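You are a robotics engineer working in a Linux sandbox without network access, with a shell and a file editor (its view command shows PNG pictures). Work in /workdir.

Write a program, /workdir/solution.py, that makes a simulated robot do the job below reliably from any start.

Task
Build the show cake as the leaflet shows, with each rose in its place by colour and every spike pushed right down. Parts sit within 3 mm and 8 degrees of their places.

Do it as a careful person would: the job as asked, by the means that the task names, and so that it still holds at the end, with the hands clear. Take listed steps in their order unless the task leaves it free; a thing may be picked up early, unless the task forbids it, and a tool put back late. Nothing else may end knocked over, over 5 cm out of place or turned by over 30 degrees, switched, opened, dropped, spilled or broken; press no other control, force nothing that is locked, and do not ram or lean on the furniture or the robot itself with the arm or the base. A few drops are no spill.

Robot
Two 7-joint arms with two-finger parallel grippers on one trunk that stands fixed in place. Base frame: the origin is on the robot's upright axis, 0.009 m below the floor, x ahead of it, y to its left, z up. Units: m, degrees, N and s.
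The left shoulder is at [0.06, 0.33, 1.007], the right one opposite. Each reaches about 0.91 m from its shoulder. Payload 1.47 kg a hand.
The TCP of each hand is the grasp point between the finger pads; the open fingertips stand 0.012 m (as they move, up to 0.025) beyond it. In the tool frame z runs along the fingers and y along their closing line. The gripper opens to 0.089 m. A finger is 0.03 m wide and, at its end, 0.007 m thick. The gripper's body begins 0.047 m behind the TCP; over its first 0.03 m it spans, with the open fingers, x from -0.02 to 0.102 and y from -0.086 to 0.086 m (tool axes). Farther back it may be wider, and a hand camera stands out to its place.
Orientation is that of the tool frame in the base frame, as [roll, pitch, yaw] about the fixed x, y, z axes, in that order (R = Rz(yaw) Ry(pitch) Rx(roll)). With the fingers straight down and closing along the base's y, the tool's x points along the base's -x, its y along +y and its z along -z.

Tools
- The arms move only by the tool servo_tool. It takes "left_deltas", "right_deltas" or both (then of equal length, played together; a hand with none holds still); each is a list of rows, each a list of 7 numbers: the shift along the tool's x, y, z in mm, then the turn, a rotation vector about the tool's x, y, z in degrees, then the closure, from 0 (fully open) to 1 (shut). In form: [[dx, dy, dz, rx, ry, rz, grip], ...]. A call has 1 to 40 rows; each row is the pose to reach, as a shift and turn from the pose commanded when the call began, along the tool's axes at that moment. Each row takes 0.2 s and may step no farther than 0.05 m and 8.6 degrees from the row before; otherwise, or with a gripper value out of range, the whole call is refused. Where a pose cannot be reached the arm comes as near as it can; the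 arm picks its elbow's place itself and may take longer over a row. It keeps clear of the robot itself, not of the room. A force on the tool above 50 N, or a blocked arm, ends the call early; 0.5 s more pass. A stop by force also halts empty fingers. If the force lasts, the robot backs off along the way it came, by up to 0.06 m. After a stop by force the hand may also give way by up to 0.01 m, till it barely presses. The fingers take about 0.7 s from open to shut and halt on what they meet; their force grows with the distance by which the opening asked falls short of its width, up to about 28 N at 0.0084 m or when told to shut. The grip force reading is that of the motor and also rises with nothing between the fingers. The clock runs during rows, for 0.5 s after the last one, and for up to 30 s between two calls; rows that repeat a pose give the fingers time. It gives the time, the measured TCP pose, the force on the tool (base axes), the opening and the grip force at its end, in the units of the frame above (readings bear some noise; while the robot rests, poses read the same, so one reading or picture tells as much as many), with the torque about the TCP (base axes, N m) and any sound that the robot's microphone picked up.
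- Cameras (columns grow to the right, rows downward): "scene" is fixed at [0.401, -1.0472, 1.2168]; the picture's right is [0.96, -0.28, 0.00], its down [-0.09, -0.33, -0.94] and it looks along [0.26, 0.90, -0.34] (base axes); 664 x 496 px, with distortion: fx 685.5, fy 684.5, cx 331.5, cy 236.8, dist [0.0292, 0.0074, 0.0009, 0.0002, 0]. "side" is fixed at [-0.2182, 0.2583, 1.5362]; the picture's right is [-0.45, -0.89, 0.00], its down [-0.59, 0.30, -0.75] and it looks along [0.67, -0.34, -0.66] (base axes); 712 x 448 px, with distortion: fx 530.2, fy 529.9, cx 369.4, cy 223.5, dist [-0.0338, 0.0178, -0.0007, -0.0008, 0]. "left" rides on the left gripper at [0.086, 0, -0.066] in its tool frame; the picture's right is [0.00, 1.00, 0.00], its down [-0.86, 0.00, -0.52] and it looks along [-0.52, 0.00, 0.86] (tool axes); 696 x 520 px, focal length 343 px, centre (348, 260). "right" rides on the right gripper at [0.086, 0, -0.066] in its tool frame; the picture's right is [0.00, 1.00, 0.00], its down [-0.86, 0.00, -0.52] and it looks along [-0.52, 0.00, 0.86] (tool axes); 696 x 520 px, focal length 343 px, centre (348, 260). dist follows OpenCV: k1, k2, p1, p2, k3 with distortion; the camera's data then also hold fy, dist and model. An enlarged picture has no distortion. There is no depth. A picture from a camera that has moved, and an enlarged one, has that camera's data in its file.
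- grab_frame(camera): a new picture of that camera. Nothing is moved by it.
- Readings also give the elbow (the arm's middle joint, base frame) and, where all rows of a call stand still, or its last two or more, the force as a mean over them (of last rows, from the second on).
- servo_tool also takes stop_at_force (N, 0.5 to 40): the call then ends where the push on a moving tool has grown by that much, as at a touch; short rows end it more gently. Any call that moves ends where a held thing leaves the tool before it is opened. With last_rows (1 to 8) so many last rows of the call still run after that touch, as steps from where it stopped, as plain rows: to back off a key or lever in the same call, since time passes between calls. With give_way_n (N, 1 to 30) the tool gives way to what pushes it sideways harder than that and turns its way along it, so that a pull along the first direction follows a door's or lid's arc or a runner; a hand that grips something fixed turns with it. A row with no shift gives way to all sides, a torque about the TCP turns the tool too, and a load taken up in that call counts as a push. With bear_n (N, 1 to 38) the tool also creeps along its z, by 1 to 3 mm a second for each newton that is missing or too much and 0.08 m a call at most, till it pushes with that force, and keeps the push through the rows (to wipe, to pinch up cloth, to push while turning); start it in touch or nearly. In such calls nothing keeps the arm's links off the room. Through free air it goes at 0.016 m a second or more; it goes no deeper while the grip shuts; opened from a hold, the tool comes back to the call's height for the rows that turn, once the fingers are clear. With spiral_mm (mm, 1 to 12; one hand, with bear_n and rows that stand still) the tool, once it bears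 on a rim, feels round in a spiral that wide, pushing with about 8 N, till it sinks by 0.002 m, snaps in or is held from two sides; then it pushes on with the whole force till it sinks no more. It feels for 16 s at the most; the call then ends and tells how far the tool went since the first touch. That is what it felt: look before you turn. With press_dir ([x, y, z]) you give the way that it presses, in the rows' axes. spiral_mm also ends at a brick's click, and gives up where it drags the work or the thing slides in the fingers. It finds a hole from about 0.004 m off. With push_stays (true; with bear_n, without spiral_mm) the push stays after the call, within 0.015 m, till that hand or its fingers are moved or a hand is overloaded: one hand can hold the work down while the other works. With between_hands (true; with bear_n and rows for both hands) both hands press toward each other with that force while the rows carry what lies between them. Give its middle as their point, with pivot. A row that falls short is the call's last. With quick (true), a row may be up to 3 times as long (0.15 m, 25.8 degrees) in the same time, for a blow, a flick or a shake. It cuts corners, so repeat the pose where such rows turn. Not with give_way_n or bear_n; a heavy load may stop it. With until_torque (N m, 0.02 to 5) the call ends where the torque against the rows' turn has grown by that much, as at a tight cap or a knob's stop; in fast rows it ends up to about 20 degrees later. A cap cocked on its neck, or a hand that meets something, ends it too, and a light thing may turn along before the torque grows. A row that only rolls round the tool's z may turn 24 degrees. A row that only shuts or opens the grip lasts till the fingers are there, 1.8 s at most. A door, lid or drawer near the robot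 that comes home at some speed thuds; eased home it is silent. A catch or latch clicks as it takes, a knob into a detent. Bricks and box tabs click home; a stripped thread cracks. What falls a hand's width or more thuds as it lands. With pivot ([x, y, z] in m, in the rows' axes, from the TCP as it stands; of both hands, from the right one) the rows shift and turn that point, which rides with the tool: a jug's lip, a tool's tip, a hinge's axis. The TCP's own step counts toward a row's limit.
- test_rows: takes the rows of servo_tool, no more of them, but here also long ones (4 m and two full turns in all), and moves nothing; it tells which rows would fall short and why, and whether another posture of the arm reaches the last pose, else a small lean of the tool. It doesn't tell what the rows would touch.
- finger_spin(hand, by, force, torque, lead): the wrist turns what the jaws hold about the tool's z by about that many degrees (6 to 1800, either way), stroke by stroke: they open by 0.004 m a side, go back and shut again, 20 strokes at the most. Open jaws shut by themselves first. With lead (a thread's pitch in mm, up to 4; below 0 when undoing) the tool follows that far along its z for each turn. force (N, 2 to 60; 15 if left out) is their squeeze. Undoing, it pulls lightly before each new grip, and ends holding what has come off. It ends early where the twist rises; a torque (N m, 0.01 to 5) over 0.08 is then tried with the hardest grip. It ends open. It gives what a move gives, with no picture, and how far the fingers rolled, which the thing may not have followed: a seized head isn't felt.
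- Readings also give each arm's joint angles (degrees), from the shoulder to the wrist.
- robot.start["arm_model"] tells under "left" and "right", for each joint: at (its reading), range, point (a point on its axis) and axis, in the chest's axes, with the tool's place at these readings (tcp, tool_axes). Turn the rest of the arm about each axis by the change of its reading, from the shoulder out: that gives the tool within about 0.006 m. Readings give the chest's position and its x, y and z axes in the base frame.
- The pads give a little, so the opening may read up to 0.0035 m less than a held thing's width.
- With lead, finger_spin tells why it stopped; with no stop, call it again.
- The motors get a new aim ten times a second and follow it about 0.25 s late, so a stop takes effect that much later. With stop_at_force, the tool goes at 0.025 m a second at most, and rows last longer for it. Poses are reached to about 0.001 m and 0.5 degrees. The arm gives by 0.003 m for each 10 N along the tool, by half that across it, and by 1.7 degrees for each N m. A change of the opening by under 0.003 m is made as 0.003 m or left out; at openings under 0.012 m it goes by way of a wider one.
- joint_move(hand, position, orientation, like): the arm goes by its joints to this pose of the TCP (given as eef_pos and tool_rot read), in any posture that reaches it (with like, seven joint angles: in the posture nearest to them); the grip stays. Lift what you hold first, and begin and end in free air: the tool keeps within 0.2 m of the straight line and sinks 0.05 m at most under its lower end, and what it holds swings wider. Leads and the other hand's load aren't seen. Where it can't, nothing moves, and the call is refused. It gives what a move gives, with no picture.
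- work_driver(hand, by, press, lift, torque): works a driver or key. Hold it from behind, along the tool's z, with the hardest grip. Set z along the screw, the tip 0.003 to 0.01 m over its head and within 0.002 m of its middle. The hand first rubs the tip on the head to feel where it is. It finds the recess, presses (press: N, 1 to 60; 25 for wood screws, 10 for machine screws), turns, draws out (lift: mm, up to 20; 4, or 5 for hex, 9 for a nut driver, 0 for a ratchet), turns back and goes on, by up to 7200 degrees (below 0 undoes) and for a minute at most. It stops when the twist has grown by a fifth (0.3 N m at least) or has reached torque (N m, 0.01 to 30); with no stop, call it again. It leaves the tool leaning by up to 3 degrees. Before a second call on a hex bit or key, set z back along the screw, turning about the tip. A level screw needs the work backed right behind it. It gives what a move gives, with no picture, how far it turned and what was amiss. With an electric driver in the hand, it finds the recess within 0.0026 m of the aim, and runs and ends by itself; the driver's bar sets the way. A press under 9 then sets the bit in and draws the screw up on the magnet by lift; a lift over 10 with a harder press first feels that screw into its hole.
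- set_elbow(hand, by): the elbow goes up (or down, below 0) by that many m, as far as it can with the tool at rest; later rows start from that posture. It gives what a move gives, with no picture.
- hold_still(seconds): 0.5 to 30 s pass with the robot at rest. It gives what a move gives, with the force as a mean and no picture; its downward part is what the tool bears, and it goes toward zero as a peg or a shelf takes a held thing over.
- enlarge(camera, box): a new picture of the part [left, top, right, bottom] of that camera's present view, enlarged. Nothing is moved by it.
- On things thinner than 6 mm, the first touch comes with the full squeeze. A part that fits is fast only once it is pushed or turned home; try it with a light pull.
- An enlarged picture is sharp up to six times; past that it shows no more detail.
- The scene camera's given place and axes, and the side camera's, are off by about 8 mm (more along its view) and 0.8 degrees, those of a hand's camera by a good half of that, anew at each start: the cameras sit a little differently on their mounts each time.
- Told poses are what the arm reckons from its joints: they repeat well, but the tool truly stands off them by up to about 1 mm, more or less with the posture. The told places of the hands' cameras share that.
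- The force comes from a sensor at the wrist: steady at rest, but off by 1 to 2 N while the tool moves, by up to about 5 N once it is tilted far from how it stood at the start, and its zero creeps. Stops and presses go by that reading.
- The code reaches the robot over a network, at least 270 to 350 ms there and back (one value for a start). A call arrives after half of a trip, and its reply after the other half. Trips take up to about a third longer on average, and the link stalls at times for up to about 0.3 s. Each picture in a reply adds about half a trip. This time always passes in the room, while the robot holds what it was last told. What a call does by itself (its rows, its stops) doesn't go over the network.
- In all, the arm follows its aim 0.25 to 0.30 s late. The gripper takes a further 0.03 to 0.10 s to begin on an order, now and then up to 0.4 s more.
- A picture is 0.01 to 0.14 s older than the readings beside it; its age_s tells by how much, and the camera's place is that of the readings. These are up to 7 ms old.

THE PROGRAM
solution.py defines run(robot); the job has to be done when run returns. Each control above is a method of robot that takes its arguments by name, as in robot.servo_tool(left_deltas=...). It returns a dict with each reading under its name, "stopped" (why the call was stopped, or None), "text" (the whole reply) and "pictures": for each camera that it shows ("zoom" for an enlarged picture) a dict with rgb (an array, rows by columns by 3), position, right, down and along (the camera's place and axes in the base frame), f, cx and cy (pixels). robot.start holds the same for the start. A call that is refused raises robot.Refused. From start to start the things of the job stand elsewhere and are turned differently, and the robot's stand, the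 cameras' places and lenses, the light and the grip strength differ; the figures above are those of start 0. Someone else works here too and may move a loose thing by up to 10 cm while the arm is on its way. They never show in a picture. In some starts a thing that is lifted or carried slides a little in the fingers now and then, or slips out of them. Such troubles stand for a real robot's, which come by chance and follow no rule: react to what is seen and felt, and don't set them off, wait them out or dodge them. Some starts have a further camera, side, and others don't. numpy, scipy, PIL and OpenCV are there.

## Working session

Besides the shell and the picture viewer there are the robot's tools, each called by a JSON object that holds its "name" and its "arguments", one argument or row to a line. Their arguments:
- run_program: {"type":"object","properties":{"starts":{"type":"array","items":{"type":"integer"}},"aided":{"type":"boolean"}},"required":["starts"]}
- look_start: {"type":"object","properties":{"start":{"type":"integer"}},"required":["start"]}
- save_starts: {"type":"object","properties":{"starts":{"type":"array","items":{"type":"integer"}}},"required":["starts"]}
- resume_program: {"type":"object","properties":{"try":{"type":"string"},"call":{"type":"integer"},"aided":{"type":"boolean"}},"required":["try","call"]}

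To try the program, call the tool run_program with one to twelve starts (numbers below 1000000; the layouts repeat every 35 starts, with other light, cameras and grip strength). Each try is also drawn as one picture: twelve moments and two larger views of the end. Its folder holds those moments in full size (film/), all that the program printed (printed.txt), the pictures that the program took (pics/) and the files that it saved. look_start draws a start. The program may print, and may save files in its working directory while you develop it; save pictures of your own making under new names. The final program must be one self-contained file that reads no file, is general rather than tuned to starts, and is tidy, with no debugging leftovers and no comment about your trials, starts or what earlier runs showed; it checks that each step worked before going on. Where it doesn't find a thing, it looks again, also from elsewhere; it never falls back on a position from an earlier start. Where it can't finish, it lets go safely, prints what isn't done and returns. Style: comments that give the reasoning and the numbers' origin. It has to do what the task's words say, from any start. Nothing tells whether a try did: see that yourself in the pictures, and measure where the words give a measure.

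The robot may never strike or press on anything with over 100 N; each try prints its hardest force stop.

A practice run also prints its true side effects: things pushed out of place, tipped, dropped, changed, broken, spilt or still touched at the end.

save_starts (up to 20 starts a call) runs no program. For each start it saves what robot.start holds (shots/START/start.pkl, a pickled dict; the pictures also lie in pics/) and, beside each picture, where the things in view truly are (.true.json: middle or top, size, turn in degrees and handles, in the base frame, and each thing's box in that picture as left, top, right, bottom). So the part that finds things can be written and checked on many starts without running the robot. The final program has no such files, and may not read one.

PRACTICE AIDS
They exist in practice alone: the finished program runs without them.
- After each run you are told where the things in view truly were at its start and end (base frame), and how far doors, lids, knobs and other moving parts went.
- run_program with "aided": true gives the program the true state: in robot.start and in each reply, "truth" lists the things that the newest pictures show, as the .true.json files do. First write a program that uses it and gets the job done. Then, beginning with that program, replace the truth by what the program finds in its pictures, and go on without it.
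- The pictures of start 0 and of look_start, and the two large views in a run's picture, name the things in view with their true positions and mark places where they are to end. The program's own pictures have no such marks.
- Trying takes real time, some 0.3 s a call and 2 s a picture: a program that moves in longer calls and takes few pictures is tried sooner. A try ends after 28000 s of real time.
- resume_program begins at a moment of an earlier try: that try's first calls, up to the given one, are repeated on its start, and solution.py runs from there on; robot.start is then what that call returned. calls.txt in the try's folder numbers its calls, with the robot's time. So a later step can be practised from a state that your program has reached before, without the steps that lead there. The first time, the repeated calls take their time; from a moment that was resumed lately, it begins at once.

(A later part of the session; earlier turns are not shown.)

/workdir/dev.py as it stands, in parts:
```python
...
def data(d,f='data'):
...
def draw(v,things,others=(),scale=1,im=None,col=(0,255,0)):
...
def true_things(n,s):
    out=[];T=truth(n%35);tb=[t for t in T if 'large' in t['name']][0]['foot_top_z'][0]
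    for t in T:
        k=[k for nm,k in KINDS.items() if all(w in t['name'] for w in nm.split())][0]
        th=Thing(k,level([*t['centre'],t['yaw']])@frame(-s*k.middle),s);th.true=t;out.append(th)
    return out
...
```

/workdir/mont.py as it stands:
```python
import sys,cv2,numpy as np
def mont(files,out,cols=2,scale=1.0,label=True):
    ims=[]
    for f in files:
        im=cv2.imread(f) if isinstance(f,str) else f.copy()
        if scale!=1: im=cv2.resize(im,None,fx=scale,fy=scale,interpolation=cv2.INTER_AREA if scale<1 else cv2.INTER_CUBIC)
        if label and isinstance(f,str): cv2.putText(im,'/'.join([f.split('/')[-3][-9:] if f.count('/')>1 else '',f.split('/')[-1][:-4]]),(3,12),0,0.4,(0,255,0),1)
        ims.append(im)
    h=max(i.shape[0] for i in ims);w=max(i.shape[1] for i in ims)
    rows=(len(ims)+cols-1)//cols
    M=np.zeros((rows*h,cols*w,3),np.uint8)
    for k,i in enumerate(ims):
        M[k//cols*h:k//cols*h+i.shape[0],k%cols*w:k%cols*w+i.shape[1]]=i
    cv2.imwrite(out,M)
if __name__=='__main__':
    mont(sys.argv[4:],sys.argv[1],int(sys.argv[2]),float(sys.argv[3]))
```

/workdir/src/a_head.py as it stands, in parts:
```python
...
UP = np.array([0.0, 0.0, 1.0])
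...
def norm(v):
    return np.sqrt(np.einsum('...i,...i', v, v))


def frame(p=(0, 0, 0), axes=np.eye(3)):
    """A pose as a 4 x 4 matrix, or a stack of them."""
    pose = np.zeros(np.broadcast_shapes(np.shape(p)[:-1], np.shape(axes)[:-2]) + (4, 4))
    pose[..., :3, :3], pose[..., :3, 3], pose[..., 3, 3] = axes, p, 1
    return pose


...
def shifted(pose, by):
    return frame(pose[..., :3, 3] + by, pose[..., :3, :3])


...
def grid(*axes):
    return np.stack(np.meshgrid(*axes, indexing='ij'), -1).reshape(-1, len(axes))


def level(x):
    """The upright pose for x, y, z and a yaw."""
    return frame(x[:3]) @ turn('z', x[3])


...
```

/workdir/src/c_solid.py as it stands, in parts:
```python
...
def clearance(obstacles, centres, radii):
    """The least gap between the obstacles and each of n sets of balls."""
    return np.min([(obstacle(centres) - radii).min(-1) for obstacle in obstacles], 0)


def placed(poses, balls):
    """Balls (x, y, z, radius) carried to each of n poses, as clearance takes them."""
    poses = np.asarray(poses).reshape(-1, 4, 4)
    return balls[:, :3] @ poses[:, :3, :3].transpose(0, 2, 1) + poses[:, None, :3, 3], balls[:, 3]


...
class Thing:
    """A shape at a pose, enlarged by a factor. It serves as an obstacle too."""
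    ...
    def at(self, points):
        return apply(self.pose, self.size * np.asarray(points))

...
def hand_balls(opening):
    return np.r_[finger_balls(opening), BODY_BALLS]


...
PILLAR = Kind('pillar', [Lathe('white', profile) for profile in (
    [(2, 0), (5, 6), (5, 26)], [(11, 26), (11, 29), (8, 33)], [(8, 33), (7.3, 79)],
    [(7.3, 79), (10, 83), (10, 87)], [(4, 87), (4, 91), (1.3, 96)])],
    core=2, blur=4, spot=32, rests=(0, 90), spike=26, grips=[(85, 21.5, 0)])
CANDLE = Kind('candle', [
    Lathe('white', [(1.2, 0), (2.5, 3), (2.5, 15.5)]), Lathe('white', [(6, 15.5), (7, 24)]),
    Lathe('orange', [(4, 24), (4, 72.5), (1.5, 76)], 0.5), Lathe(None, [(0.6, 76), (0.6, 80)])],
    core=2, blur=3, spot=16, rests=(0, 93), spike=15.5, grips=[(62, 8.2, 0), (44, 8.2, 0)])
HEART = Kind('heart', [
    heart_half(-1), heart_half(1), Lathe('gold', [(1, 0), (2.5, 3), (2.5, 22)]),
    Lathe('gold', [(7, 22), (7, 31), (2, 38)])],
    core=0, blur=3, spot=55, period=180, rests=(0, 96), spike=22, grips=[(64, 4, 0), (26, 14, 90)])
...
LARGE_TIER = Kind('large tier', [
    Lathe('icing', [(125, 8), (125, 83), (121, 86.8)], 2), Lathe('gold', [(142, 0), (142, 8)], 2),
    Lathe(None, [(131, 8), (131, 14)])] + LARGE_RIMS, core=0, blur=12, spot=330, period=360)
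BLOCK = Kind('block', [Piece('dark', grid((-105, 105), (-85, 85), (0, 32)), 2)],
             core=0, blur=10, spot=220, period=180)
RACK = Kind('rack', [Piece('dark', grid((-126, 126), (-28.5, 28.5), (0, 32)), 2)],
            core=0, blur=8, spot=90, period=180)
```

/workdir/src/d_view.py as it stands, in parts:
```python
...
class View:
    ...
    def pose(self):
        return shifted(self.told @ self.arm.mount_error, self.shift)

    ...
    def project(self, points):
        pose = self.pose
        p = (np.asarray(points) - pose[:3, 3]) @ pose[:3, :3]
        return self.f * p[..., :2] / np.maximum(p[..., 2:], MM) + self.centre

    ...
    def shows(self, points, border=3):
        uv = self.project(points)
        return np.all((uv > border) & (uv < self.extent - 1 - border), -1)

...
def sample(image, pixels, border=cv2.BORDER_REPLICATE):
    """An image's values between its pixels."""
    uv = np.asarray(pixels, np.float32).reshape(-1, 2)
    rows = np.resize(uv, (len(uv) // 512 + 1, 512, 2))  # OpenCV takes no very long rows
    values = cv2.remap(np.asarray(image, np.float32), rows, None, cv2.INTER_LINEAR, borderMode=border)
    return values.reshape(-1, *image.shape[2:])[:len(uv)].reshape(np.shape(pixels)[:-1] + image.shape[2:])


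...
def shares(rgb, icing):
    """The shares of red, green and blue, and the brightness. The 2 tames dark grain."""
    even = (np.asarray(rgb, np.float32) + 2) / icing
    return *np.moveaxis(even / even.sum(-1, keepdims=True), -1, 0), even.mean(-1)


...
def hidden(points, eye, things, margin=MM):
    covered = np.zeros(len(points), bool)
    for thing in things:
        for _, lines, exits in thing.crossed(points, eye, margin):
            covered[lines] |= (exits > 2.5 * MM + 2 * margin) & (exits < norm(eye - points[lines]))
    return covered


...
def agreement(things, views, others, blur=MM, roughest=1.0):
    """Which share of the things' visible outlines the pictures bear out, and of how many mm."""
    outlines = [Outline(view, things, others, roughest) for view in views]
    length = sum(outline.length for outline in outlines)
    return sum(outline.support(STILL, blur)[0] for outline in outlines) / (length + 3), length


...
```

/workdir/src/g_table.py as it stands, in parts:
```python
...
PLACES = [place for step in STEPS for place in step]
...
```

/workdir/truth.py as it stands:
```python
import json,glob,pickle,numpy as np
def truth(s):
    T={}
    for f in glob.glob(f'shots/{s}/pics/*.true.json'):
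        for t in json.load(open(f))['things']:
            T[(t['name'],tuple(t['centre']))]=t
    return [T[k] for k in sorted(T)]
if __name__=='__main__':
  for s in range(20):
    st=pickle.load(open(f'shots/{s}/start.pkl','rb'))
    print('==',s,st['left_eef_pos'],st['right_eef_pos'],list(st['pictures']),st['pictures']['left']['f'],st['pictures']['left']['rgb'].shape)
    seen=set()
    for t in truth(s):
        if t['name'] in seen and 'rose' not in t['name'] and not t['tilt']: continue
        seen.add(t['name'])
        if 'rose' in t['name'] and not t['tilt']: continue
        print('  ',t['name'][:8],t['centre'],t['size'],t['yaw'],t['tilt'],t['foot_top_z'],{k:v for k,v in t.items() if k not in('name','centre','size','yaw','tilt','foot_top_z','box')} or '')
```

View /workdir/runs/009_start0/film.png

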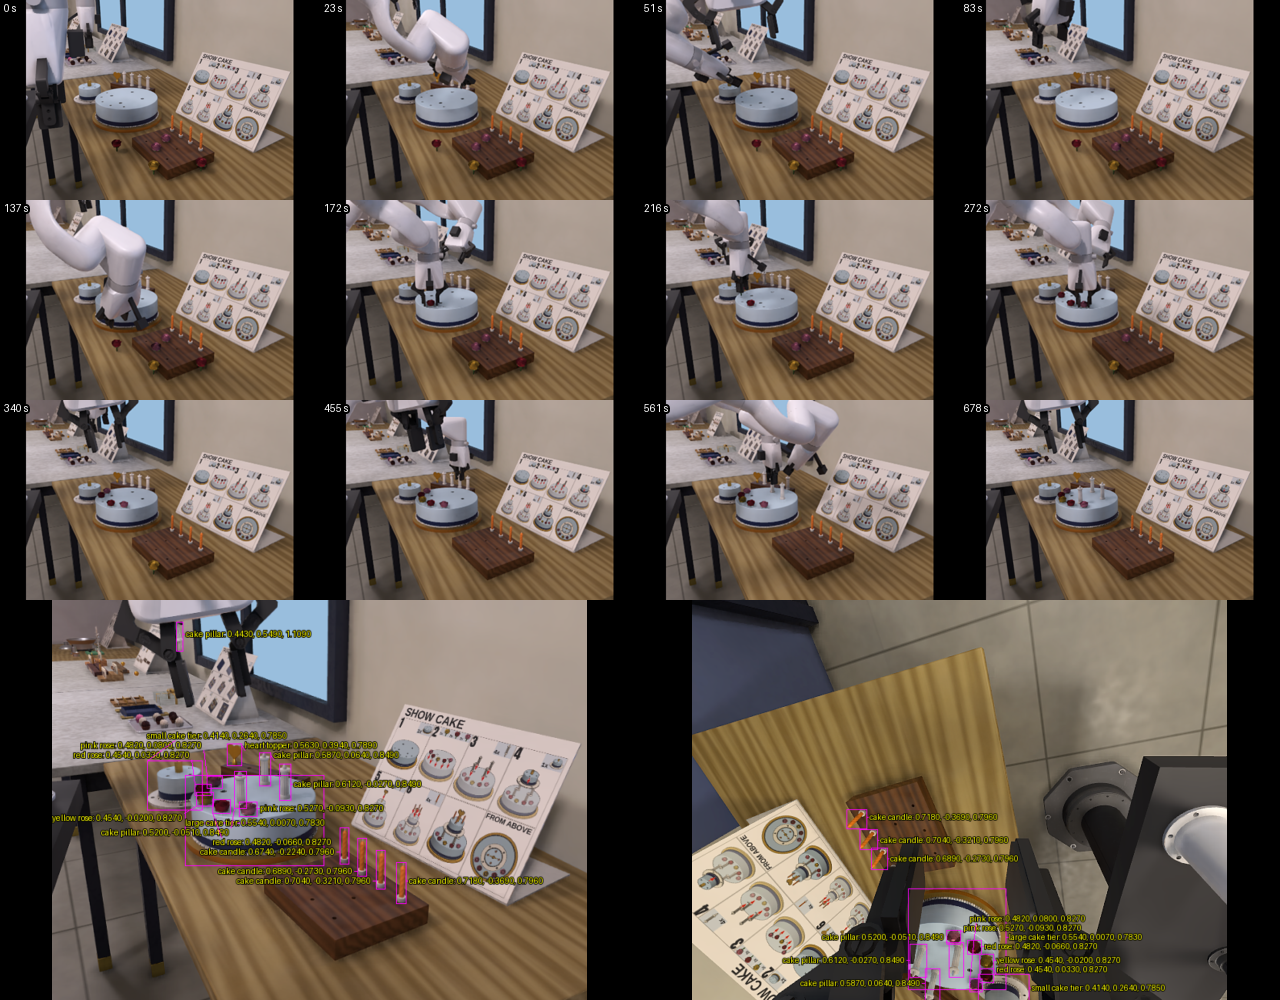

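```bash
cd /workdir && grep 'spot heart' runs/009_start0/log.txt | head -14; python3 mont.py v/a.jpg 3 0.62 runs/009_start0/o069_survey{0,1,2,3,4,5,6,7,8}.jpg; grep -n '#21[5-9]\|#22[0-2]' runs/009_start4/log.txt
```

```text
   spot heart [0.717 -0.022 0.797] [0.722 -0.020 0.785] 15 0.17 793
   spot heart [0.706 0.009 0.805] [0.710 -0.000 0.771] 12 0.11 709
   spot heart [0.616 -0.315 0.797] [0.622 -0.328 0.774] 70 0.20 563
   spot heart [0.717 -0.022 0.797] [0.722 -0.020 0.785] 15 0.17 793
   spot heart [0.706 0.009 0.805] [0.710 -0.000 0.771] 12 0.11 709
   spot heart [0.616 -0.315 0.797] [0.622 -0.328 0.774] 70 0.20 563
   spot heart [0.561 -0.404 0.768] [0.561 -0.382 0.784] 99 0.35 1050
   spot heart [0.725 -0.018 0.784] [0.733 -0.016 0.770] 16 0.19 782
   spot heart [0.671 -0.279 0.776] [0.670 -0.282 0.779] 41 0.25 644
   spot heart [0.681 0.009 0.855] [0.689 -0.014 0.825] 89 0.25 972
   spot heart [0.681 0.044 0.855] [0.676 0.057 0.814] 25 0.26 688
   spot heart [0.630 0.099 0.980] [0.621 0.123 0.993] 96 0.14 871
   spot heart [0.565 0.395 0.805] [0.564 0.394 0.789] 3 0.87 702
   spot heart [0.417 -0.042 0.812] [0.415 -0.030 0.776] 15 0.30 592
298:      #216 t419/366 r servo [0.617 -0.443 0.867] lean38 w40.3 [0.5 -1.5 0.7] 
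299:      #217 t423/368 r joint [0.592 -0.504 0.805] lean65 w40.3 [-1.0 -0.3 1.0] 
301:      #219 t425/370 r servo [0.593 -0.503 0.797] lean65 w40.3 [-0.7 -0.6 1.0] 
302:      #220 t427/373 r servo [0.593 -0.503 0.781] lean65 w40.3 [-1.2 -0.4 1.7] STOP stopped in row 8 (right hand): the force on the tool changed by as muc
303:      #221 t429/375 r servo [0.593 -0.503 0.806] lean65 w40.3 [-1.0 -0.3 0.9] 
305:      #222 t432/377 r joint [0.436 -0.547 1.152] lean9 w40.3 [0.4 0.0 1.3] 
```

View /workdir/v/a.jpg

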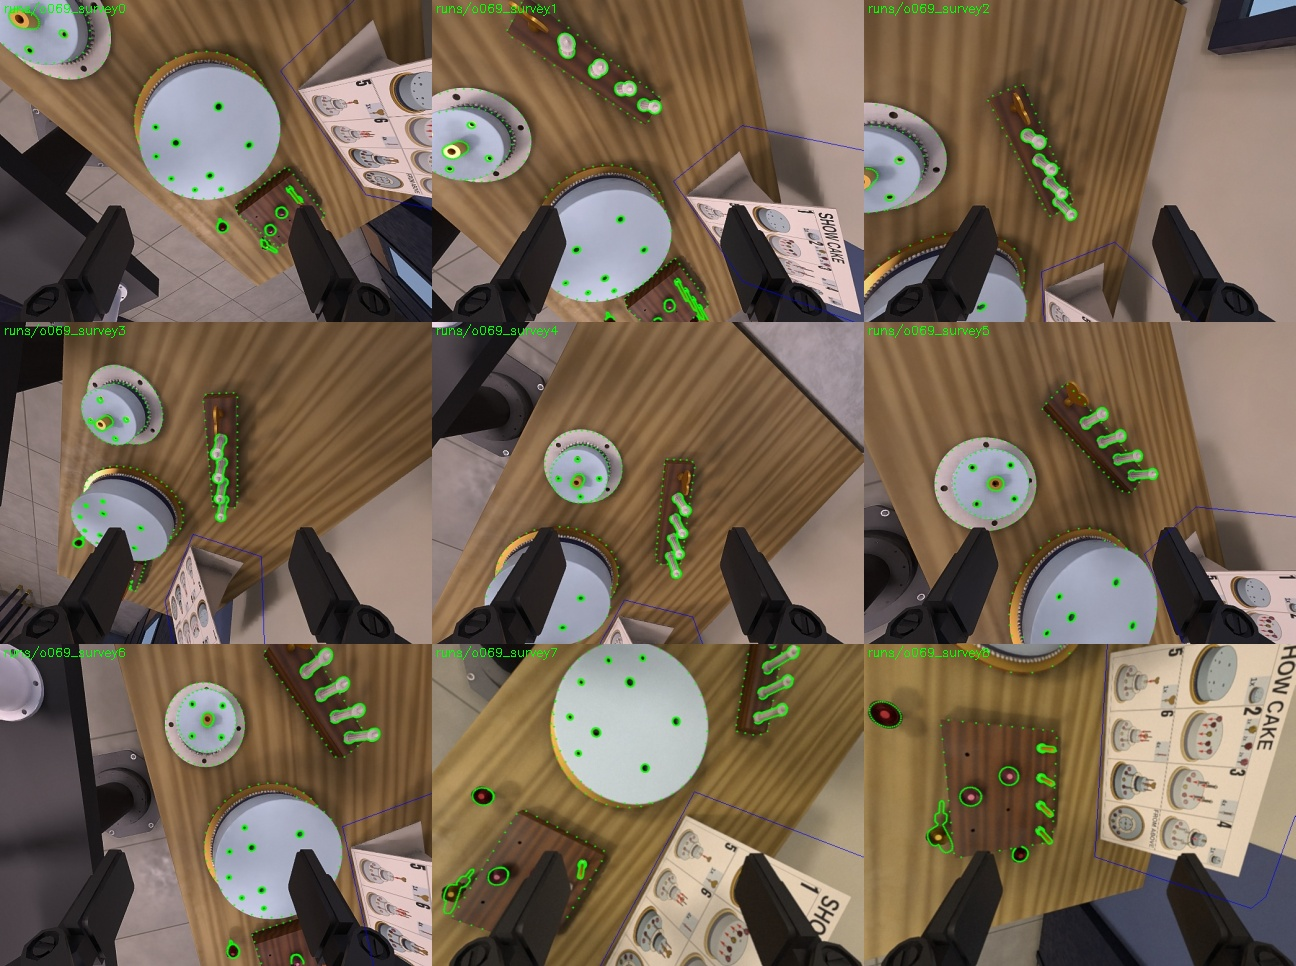

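```bash
cd /workdir && ls runs/009_start4/film; sed -n '216,223p' runs/009_start4/calls.txt | cut -c1-400; python3 mont.py v/a.jpg 3 0.62 runs/009_start4/o215_inspect{0,1}.jpg runs/009_start4/o218_last0.jpg runs/009_start4/o257_inspect{0,1}.jpg runs/009_start4/o260_last0.jpg; cat > t3.py <<'E'
from dev import *
D=data('runs/009_start4','d218_last');v=D['views'][0];tool=v.hands[0].pose
print(tool); part=D['things'][0]
for dz in (0,-.015,-.024,-.03,-.041):
  c,r=placed(shifted(tool,dz*UP),hand_balls(.0403))
  print(dz,[(o.shape.name if hasattr(o.shape,'name') else 'leaf',round(clearance([o],c,r)[0]*1000,1)) for o in D['others']+[part] if clearance([o],c,r)[0]<.04],(c[0,:,2]-r).min())
E
python3 t3.py
```

```text
00_0s.png
01_26s.png
02_65s.png
03_89s.png
04_145s.png
05_202s.png
06_254s.png
07_363s.png
08_448s.png
09_563s.png
10_772s.png
11_817s.png
216 419.5 s servo_tool
217 423.4 s joint_move
218 423.8 s enlarge
219 425.4 s servo_tool
220 427.8 s servo_tool
221 429.7 s servo_tool
222 432.7 s joint_move
223 435.2 s joint_move
[[ 0.171 -0.909  0.38   0.592]
 [-0.371 -0.416 -0.83  -0.504]
 [ 0.913  0.001 -0.408  0.805]
 [ 0.     0.     0.     1.   ]]
0 [('candle', np.float64(30.6)), ('red rose', np.float64(25.0))] 0.7800009625008553
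-0.015 [('candle', np.float64(27.6)), ('red rose', np.float64(13.4))] 0.7650009625008553
-0.024 [('candle', np.float64(27.4)), ('red rose', np.float64(8.1))] 0.7560009625008552
-0.03 [('candle', np.float64(27.5)), ('red rose', np.float64(5.9))] 0.7500009625008552
-0.041 [('candle', np.float64(27.7)), ('red rose', np.float64(5.1))] 0.7390009625008552
```

View /workdir/v/a.jpg

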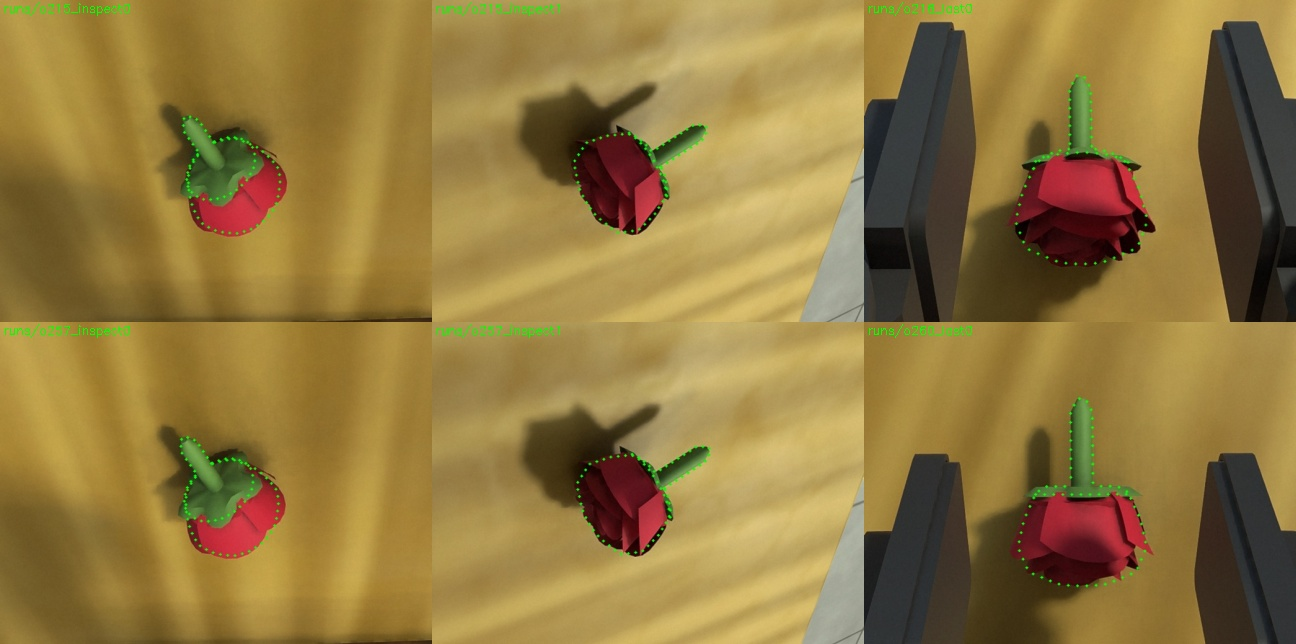

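```bash
cd /workdir && grep 'spot block\|spot rack\|^cake' runs/009_start4/log.txt | uniq; ls runs/009_start4/d*survey*; python3 mont.py v/a.jpg 5 0.38 $(for i in $(seq 0 14); do ls runs/009_start4/o25?_survey$i.jpg; done)
```

```text
cake 0.77
   spot block [0.576 -0.298 0.751] [0.565 -0.295 0.751] 0 0.51 600
   spot block [0.550 -0.168 0.751] [0.558 -0.193 0.751] 0 0.34 504
   spot block [0.680 0.404 0.751] [0.760 0.369 0.751] 0 0.35 732
   spot rack [0.711 0.251 0.751] [0.711 0.335 0.751] 0 0.62 724
   spot rack [0.669 0.407 0.751] [0.711 0.335 0.751] 0 0.62 768
   spot rack [0.690 0.355 0.751] [0.711 0.335 0.751] 0 0.62 768
cake 0.78
   spot block [0.589 -0.207 0.751] [0.569 -0.274 0.751] 0 0.25 776
   spot block [0.602 -0.376 0.751] [0.569 -0.314 0.751] 0 0.31 776
   spot block [0.719 0.248 0.751] [0.774 0.274 0.751] 0 0.21 660
   spot block [0.589 -0.207 0.751] [0.569 -0.274 0.751] 0 0.25 776
   spot block [0.602 -0.376 0.751] [0.569 -0.314 0.751] 0 0.31 776
   spot block [0.719 0.248 0.751] [0.774 0.274 0.751] 0 0.21 660
   spot rack [0.701 0.271 0.751] [0.710 0.335 0.751] 0 0.60 720
   spot rack [0.721 0.219 0.751] [0.731 0.262 0.751] 0 0.43 668
   spot rack [0.690 0.334 0.751] [0.710 0.335 0.751] 0 0.60 720
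cake 0.76
   spot block [0.589 -0.233 0.751] [0.566 -0.295 0.751] 0 0.33 712
   spot block [0.628 -0.363 0.751] [0.565 -0.294 0.751] 0 0.45 720
   spot block [0.680 -0.064 0.751] [0.663 -0.159 0.751] 0 0.12 296
   spot block [0.589 -0.233 0.751] [0.566 -0.295 0.751] 0 0.33 712
   spot block [0.628 -0.363 0.751] [0.565 -0.294 0.751] 0 0.45 720
   spot block [0.680 -0.064 0.751] [0.663 -0.159 0.751] 0 0.12 296
   spot rack [0.659 0.427 0.751] [0.710 0.333 0.751] 0 0.58 280
   spot rack [0.680 -0.061 0.751] [0.660 -0.040 0.751] 0 0.16 316
   spot rack [0.597 -0.509 0.751] [0.630 -0.448 0.751] 0 0.16 684
   spot rack [0.659 0.427 0.751] [0.710 0.333 0.751] 0 0.58 280
   spot rack [0.680 -0.061 0.751] [0.660 -0.040 0.751] 0 0.16 316
   spot rack [0.597 -0.509 0.751] [0.630 -0.448 0.751] 0 0.16 684
cake 0.67
   spot block [0.615 -0.194 0.751] [0.567 -0.295 0.751] 0 0.27 700
   spot block [0.693 0.417 0.751] [0.759 0.370 0.751] 0 0.37 432
   spot block [0.641 -0.324 0.751] [0.566 -0.295 0.751] 0 0.30 776
   spot block [0.615 -0.194 0.751] [0.567 -0.295 0.751] 0 0.27 700
   spot block [0.693 0.417 0.751] [0.759 0.370 0.751] 0 0.37 432
   spot block [0.641 -0.324 0.751] [0.566 -0.295 0.751] 0 0.30 776
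   spot rack [0.638 -0.197 0.751] [0.641 -0.231 0.751] 0 0.18 620
   spot rack [0.680 0.063 0.751] [0.656 0.060 0.751] 0 0.17 440
   spot rack [0.649 -0.353 0.751] [0.630 -0.311 0.751] 0 0.14 768
   spot rack [0.638 -0.197 0.751] [0.641 -0.231 0.751] 0 0.18 620
   spot rack [0.680 0.063 0.751] [0.656 0.060 0.751] 0 0.17 440
   spot rack [0.649 -0.353 0.751] [0.630 -0.311 0.751] 0 0.14 768
runs/009_start4/d070_survey.pkl
runs/009_start4/d185_survey.pkl
runs/009_start4/d253_survey.pkl
runs/009_start4/d354_survey.pkl
```

View /workdir/v/a.jpg

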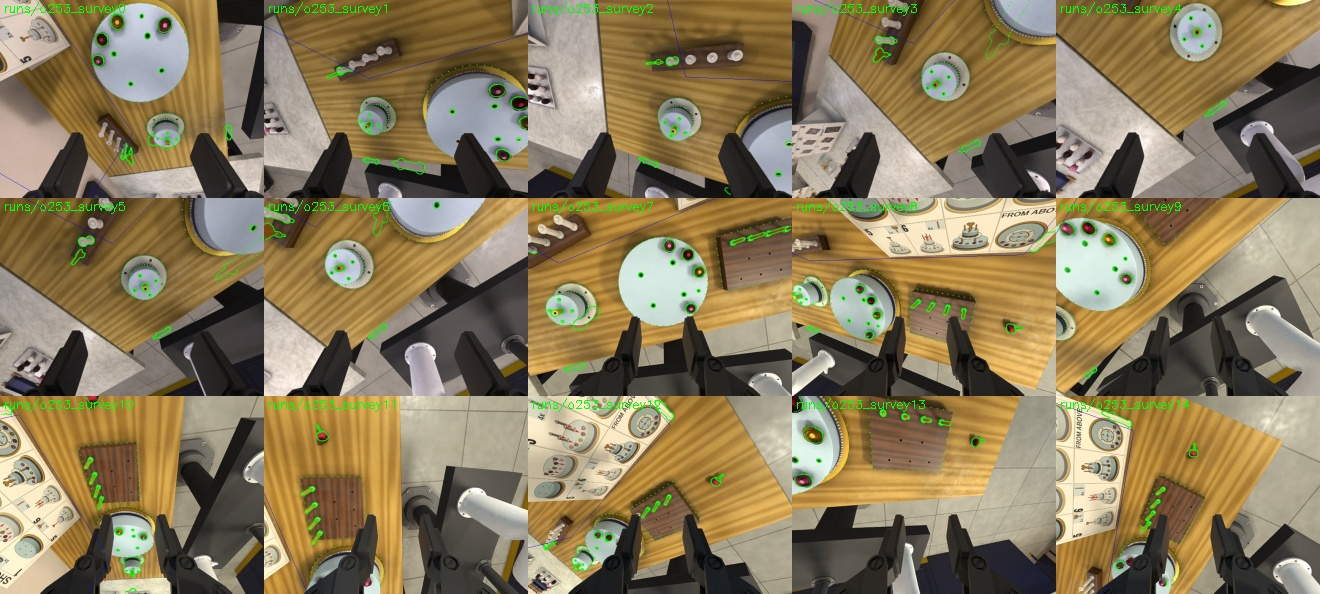

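```bash
cd /workdir && cat t.py | head -40; cat truth.py; python3 - <<'E'
from truth import truth
for n in (0,4): 
  print([(t['name'],t['centre'],t['yaw']) for t in truth(n)][:30])
E
```

```text
from dev import *
import dev
dev.trace=lambda *a:None
for n in map(int,sys.argv[1:]):
    D=data(f'runs/008_start{n}');s=D['s'];V=D['survey'];t0=time.time();TT=true_things(n,s)
    T=Table();T.cake=Thing(LARGE_TIER,D['pose'],s);T.update(V);A=arms_for(n,T)
    cd=[t for t in TT if t.shape is CANDLE];m=np.mean([t.middle for t in cd],0);P=level([*m[:2],T.height,cd[0].true['yaw']])@frame((0,-.055*s,0))
    print(n,'t',round(time.time()-t0),'block err',[(unlevel(t.pose)-unlevel(P))*[1e3,1e3,1e3,1] for t in T.loose if t.shape is BLOCK],'missing',[t.shape.name for t in TT[:] if t.shape is not LARGE_TIER and not any(u.shape is t.shape and norm(u.middle-t.middle)<.012 for u in T.loose)])
    t0=time.time();out=[]
    for pl in PLACES:
        c=[t for t in T.loose if t.shape is pl.kind]
        if c:
            p=plan_transfer(A,c[0],seat_goals(T.home(pl),False),T.obstacles(c[0]));out.append(pl.kind.name[:3]+'%d '%c[0].tilt+gdesc(p,c[0]))
            if not p: out[-1]+='>'+gdesc(plan_transfer(A,c[0],rest_goals(T,c[0],A[1].chain.shoulder),T.obstacles(c[0])),c[0])
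            T.loose.remove(c[0])
        T.seated[pl]=T.home(pl)
    print('   ',' | '.join(out),round(time.time()-t0))
import json,glob,pickle,numpy as np
def truth(s):
    T={}
    for f in glob.glob(f'shots/{s}/pics/*.true.json'):
        for t in json.load(open(f))['things']:
            T[(t['name'],tuple(t['centre']))]=t
    return [T[k] for k in sorted(T)]
if __name__=='__main__':
  for s in range(20):
    st=pickle.load(open(f'shots/{s}/start.pkl','rb'))
    print('==',s,st['left_eef_pos'],st['right_eef_pos'],list(st['pictures']),st['pictures']['left']['f'],st['pictures']['left']['rgb'].shape)
    seen=set()
    for t in truth(s):
        if t['name'] in seen and 'rose' not in t['name'] and not t['tilt']: continue
        seen.add(t['name'])
        if 'rose' in t['name'] and not t['tilt']: continue
        print('  ',t['name'][:8],t['centre'],t['size'],t['yaw'],t['tilt'],t['foot_top_z'],{k:v for k,v in t.items() if k not in('name','centre','size','yaw','tilt','foot_top_z','box')} or '')
[('cake candle', [0.674, -0.224, 0.796], -73.0), ('cake candle', [0.689, -0.273, 0.796], -73.0), ('cake candle', [0.704, -0.321, 0.796], -73.0), ('cake candle', [0.718, -0.369, 0.796], -73.0), ('cake pillar', [0.596, 0.357, 0.794], -48.0), ('cake pillar', [0.63, 0.319, 0.794], -48.0), ('cake pillar', [0.664, 0.281, 0.794], -48.0), ('cake pillar', [0.697, 0.244, 0.794], -48.0), ('heart topper', [0.563, 0.395, 0.789], -48.0), ('large cake tier', [0.553, 0.007, 0.783], -75.0), ('pink rose', [0.588, -0.33, 0.773], -73.0), ('pink rose', [0.633, -0.284, 0.773], -153.0), ('red rose', [0.476, -0.255, 0.759], 54.0), ('red rose', [0.697, -0.424, 0.759], -135.0), ('small cake tier', [0.414, 0.264, 0.785], -137.0), ('yellow rose', [0.561, -0.404, 0.759], 25.0)]
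[('cake candle', [0.615, -0.216, 0.792], -86.0), ('cake candle', [0.619, -0.266, 0.792], -86.0), ('cake candle', [0.623, -0.315, 0.792], -86.0), ('cake candle', [0.627, -0.365, 0.792], -86.0), ('cake pillar', [0.696, 0.383, 0.791], -74.0), ('cake pillar', [0.71, 0.335, 0.791], -74.0), ('cake pillar', [0.724, 0.287, 0.791], -74.0), ('cake pillar', [0.738, 0.239, 0.791], -74.0), ('heart topper', [0.682, 0.431, 0.786], -74.0), ('large cake tier', [0.532, 0.005, 0.779], 11.0), ('pink rose', [0.435, -0.34, 0.756], -59.0), ('pink rose', [0.563, -0.265, 0.769], -166.0), ('red rose', [0.429, -0.268, 0.756], 114.0), ('red rose', [0.601, -0.523, 0.75], -155.0), ('small cake tier', [0.5, 0.331, 0.782], -9.0), ('yellow rose', [0.528, -0.466, 0.756], -120.0)]
```

```bash
cd /workdir && cat >> dev.py <<'E'
def surveys(pat='*'):
    """(label, n, views, cake, seated dict)"""
    for f in sorted(glob.glob(f'runs/{pat}/data.pkl')+glob.glob(f'runs/{pat}/d*_survey.pkl')):
        d,b=os.path.split(f);n=int(d.split('start')[1])
        if int(d.split('/')[1][:3])<8: continue
        D=data(d,b[:-4])
        if 'survey' in D:
            if D['survey']: yield d[5:],n,D['survey'],Thing(LARGE_TIER,D['pose'],D['s']),{}
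        elif 'cake' in D: yield d[5:]+'/'+b[:4],n,D['views'],D['cake'],{[p for p in PLACES if p.name==nm][0]:t for nm,t in zip(D['places'],D['seated'])}
def holders(n,cake):
    s=cake.size;TT=true_things(n,s);out=[]
    cd=[t for t in TT if t.shape is CANDLE];m=np.mean([t.middle for t in cd],0)
    if len(cd)==4: out.append(Thing(BLOCK,level([*m[:2],cake.pose[2,3],cd[0].true['yaw']])@frame((0,-.055*s,0)),s))
    cd=[t for t in TT if t.shape in(PILLAR,HEART)];m=np.mean([t.middle for t in cd],0)
    if len(cd)==5: out.append(Thing(RACK,level([*m[:2],cake.pose[2,3],cd[0].true['yaw']]),s))
    return out
E
cat > t3.py <<'E'
from dev import *
ims=[]
for lab,n,V,cake,seated in surveys():
    H=holders(n,cake);TT=true_things(n,cake.size)
    if not H or H[0].shape is not BLOCK: continue
    b=H[0];V=sorted([v for v in V if v.shows(b.middle,10)],key=lambda v:norm(v.eye-b.middle))[:5]
    o=[]
    for v in V:
        r=[]
        for P in (grid(np.linspace(-.09,.09,9),np.linspace(-.07,.03,7),[.032]),grid(np.linspace(-.12,.12,9),[-.12,-.13],[0])):
            P=b.at(P);ok=v.shows(P)&~hidden(P,v.eye,v.hands+TT)
            r.append(np.median(np.array(shares(sample(v.rgb,v.project(P[ok])),v.arm.icing[v.lens])),1)[[0,1,3]] if ok.any() else np.zeros(3))
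        o.append('%d,%d,%d/%d,%d,%d'%tuple(np.ravel(r)*100)+' %.2f'%agreement([b],[v],TT)[0])
    print(lab[4:],' | '.join(o))
    v=min(V,key=lambda v:agreement([b],[v],TT)[0]);cv2.imwrite(f'v/b{len(ims)}.jpg',draw(v,[b],TT));ims.append(f'v/b{len(ims)}.jpg')
os.system('python3 mont.py v/a.jpg 5 0.38 '+' '.join(ims))
E
python3 t3.py
```

```text
start1 47,30,33/44,35,62 0.60 | 47,30,33/44,35,65 0.66 | 48,29,30/45,35,60 0.84 | 48,30,31/45,35,54 0.81 | 48,29,32/45,36,65 0.56
start11 49,30,32/46,31,60 0.11 | 49,29,34/46,31,55 0.35 | 50,29,33/47,31,53 0.66 | 50,29,32/48,31,54 0.66 | 45,30,38/43,32,63 0.54
start13 46,30,41/0,0,0 0.28 | 50,30,30/48,35,66 0.65 | 45,30,42/45,34,76 0.35 | 48,29,36/47,35,76 0.42
start17 45,31,26/0,0,0 0.31 | 47,31,25/46,33,53 0.67 | 47,31,25/45,33,71 0.62
start18 48,30,27/48,29,55 0.64 | 46,30,27/47,29,56 0.56 | 48,30,29/49,29,57 0.89 | 48,29,29/48,29,57 0.81 | 44,29,38/47,29,69 0.47
start19 45,31,37/46,31,54 0.22 | 48,31,31/47,31,63 0.60 | 48,31,32/47,31,72 0.66
start2 44,30,29/47,36,48 0.57 | 42,31,36/0,0,0 0.28 | 48,30,23/48,36,38 0.77 | 48,30,29/47,36,51 0.51 | 47,29,29/47,36,46 0.66
start4 46,30,42/47,34,74 0.13 | 45,30,42/47,33,65 0.24 | 49,30,34/49,34,62 0.70 | 48,30,35/49,34,64 0.73 | 46,31,41/47,35,71 0.89
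start6 48,30,26/43,30,50 0.46 | 48,30,29/44,30,53 0.34 | 48,30,25/44,30,51 0.55 | 49,30,32/44,30,56 0.40 | 46,30,34/43,30,63 0.67
start8 47,30,29/43,31,64 0.57 | 46,30,29/43,31,66 0.82 | 47,30,26/44,31,65 0.82 | 47,30,28/44,31,65 0.85 | 45,29,33/43,31,71 0.82
start9 46,30,36/45,32,68 0.36 | 44,30,42/44,32,74 0.42 | 48,30,33/46,32,66 0.76 | 48,30,30/46,32,62 0.85 | 48,29,34/46,32,65 0.88
start0/d069 49,31,26/46,34,40 0.54 | 48,31,30/45,34,46 0.53 | 47,31,33/45,34,49 0.26 | 48,31,27/45,34,45 0.72 | 49,30,27/45,34,44 0.76
start0/d207 46,31,29/44,34,41 0.64 | 47,31,30/44,34,47 0.59 | 48,31,30/45,34,45 0.66 | 49,31,27/45,34,44 0.70 | 42,31,45/43,34,49 0.50
start4/d070 46,31,29/46,35,53 0.65 | 44,32,33/46,35,54 0.19 | 46,31,32/45,35,59 0.41 | 45,31,25/47,35,52 0.58 | 43,32,36/45,35,50 0.14
start4/d185 43,32,36/46,36,58 0.26 | 44,32,35/46,36,58 0.25 | 45,31,32/46,36,59 0.56 | 47,31,30/47,36,55 0.72 | 44,31,34/46,36,59 0.51
start4/d253 42,32,42/45,35,64 0.02 | 46,31,31/46,36,57 0.67 | 40,32,50/45,35,64 0.26 | 47,31,32/46,36,60 0.51 | 45,31,32/46,36,58 0.61
start4/d354 43,32,39/45,35,62 0.11 | 43,32,39/46,36,62 0.16 | 46,31,33/46,36,65 0.56 | 42,32,45/45,35,66 0.10 | 46,31,34/46,36,65 0.57
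```

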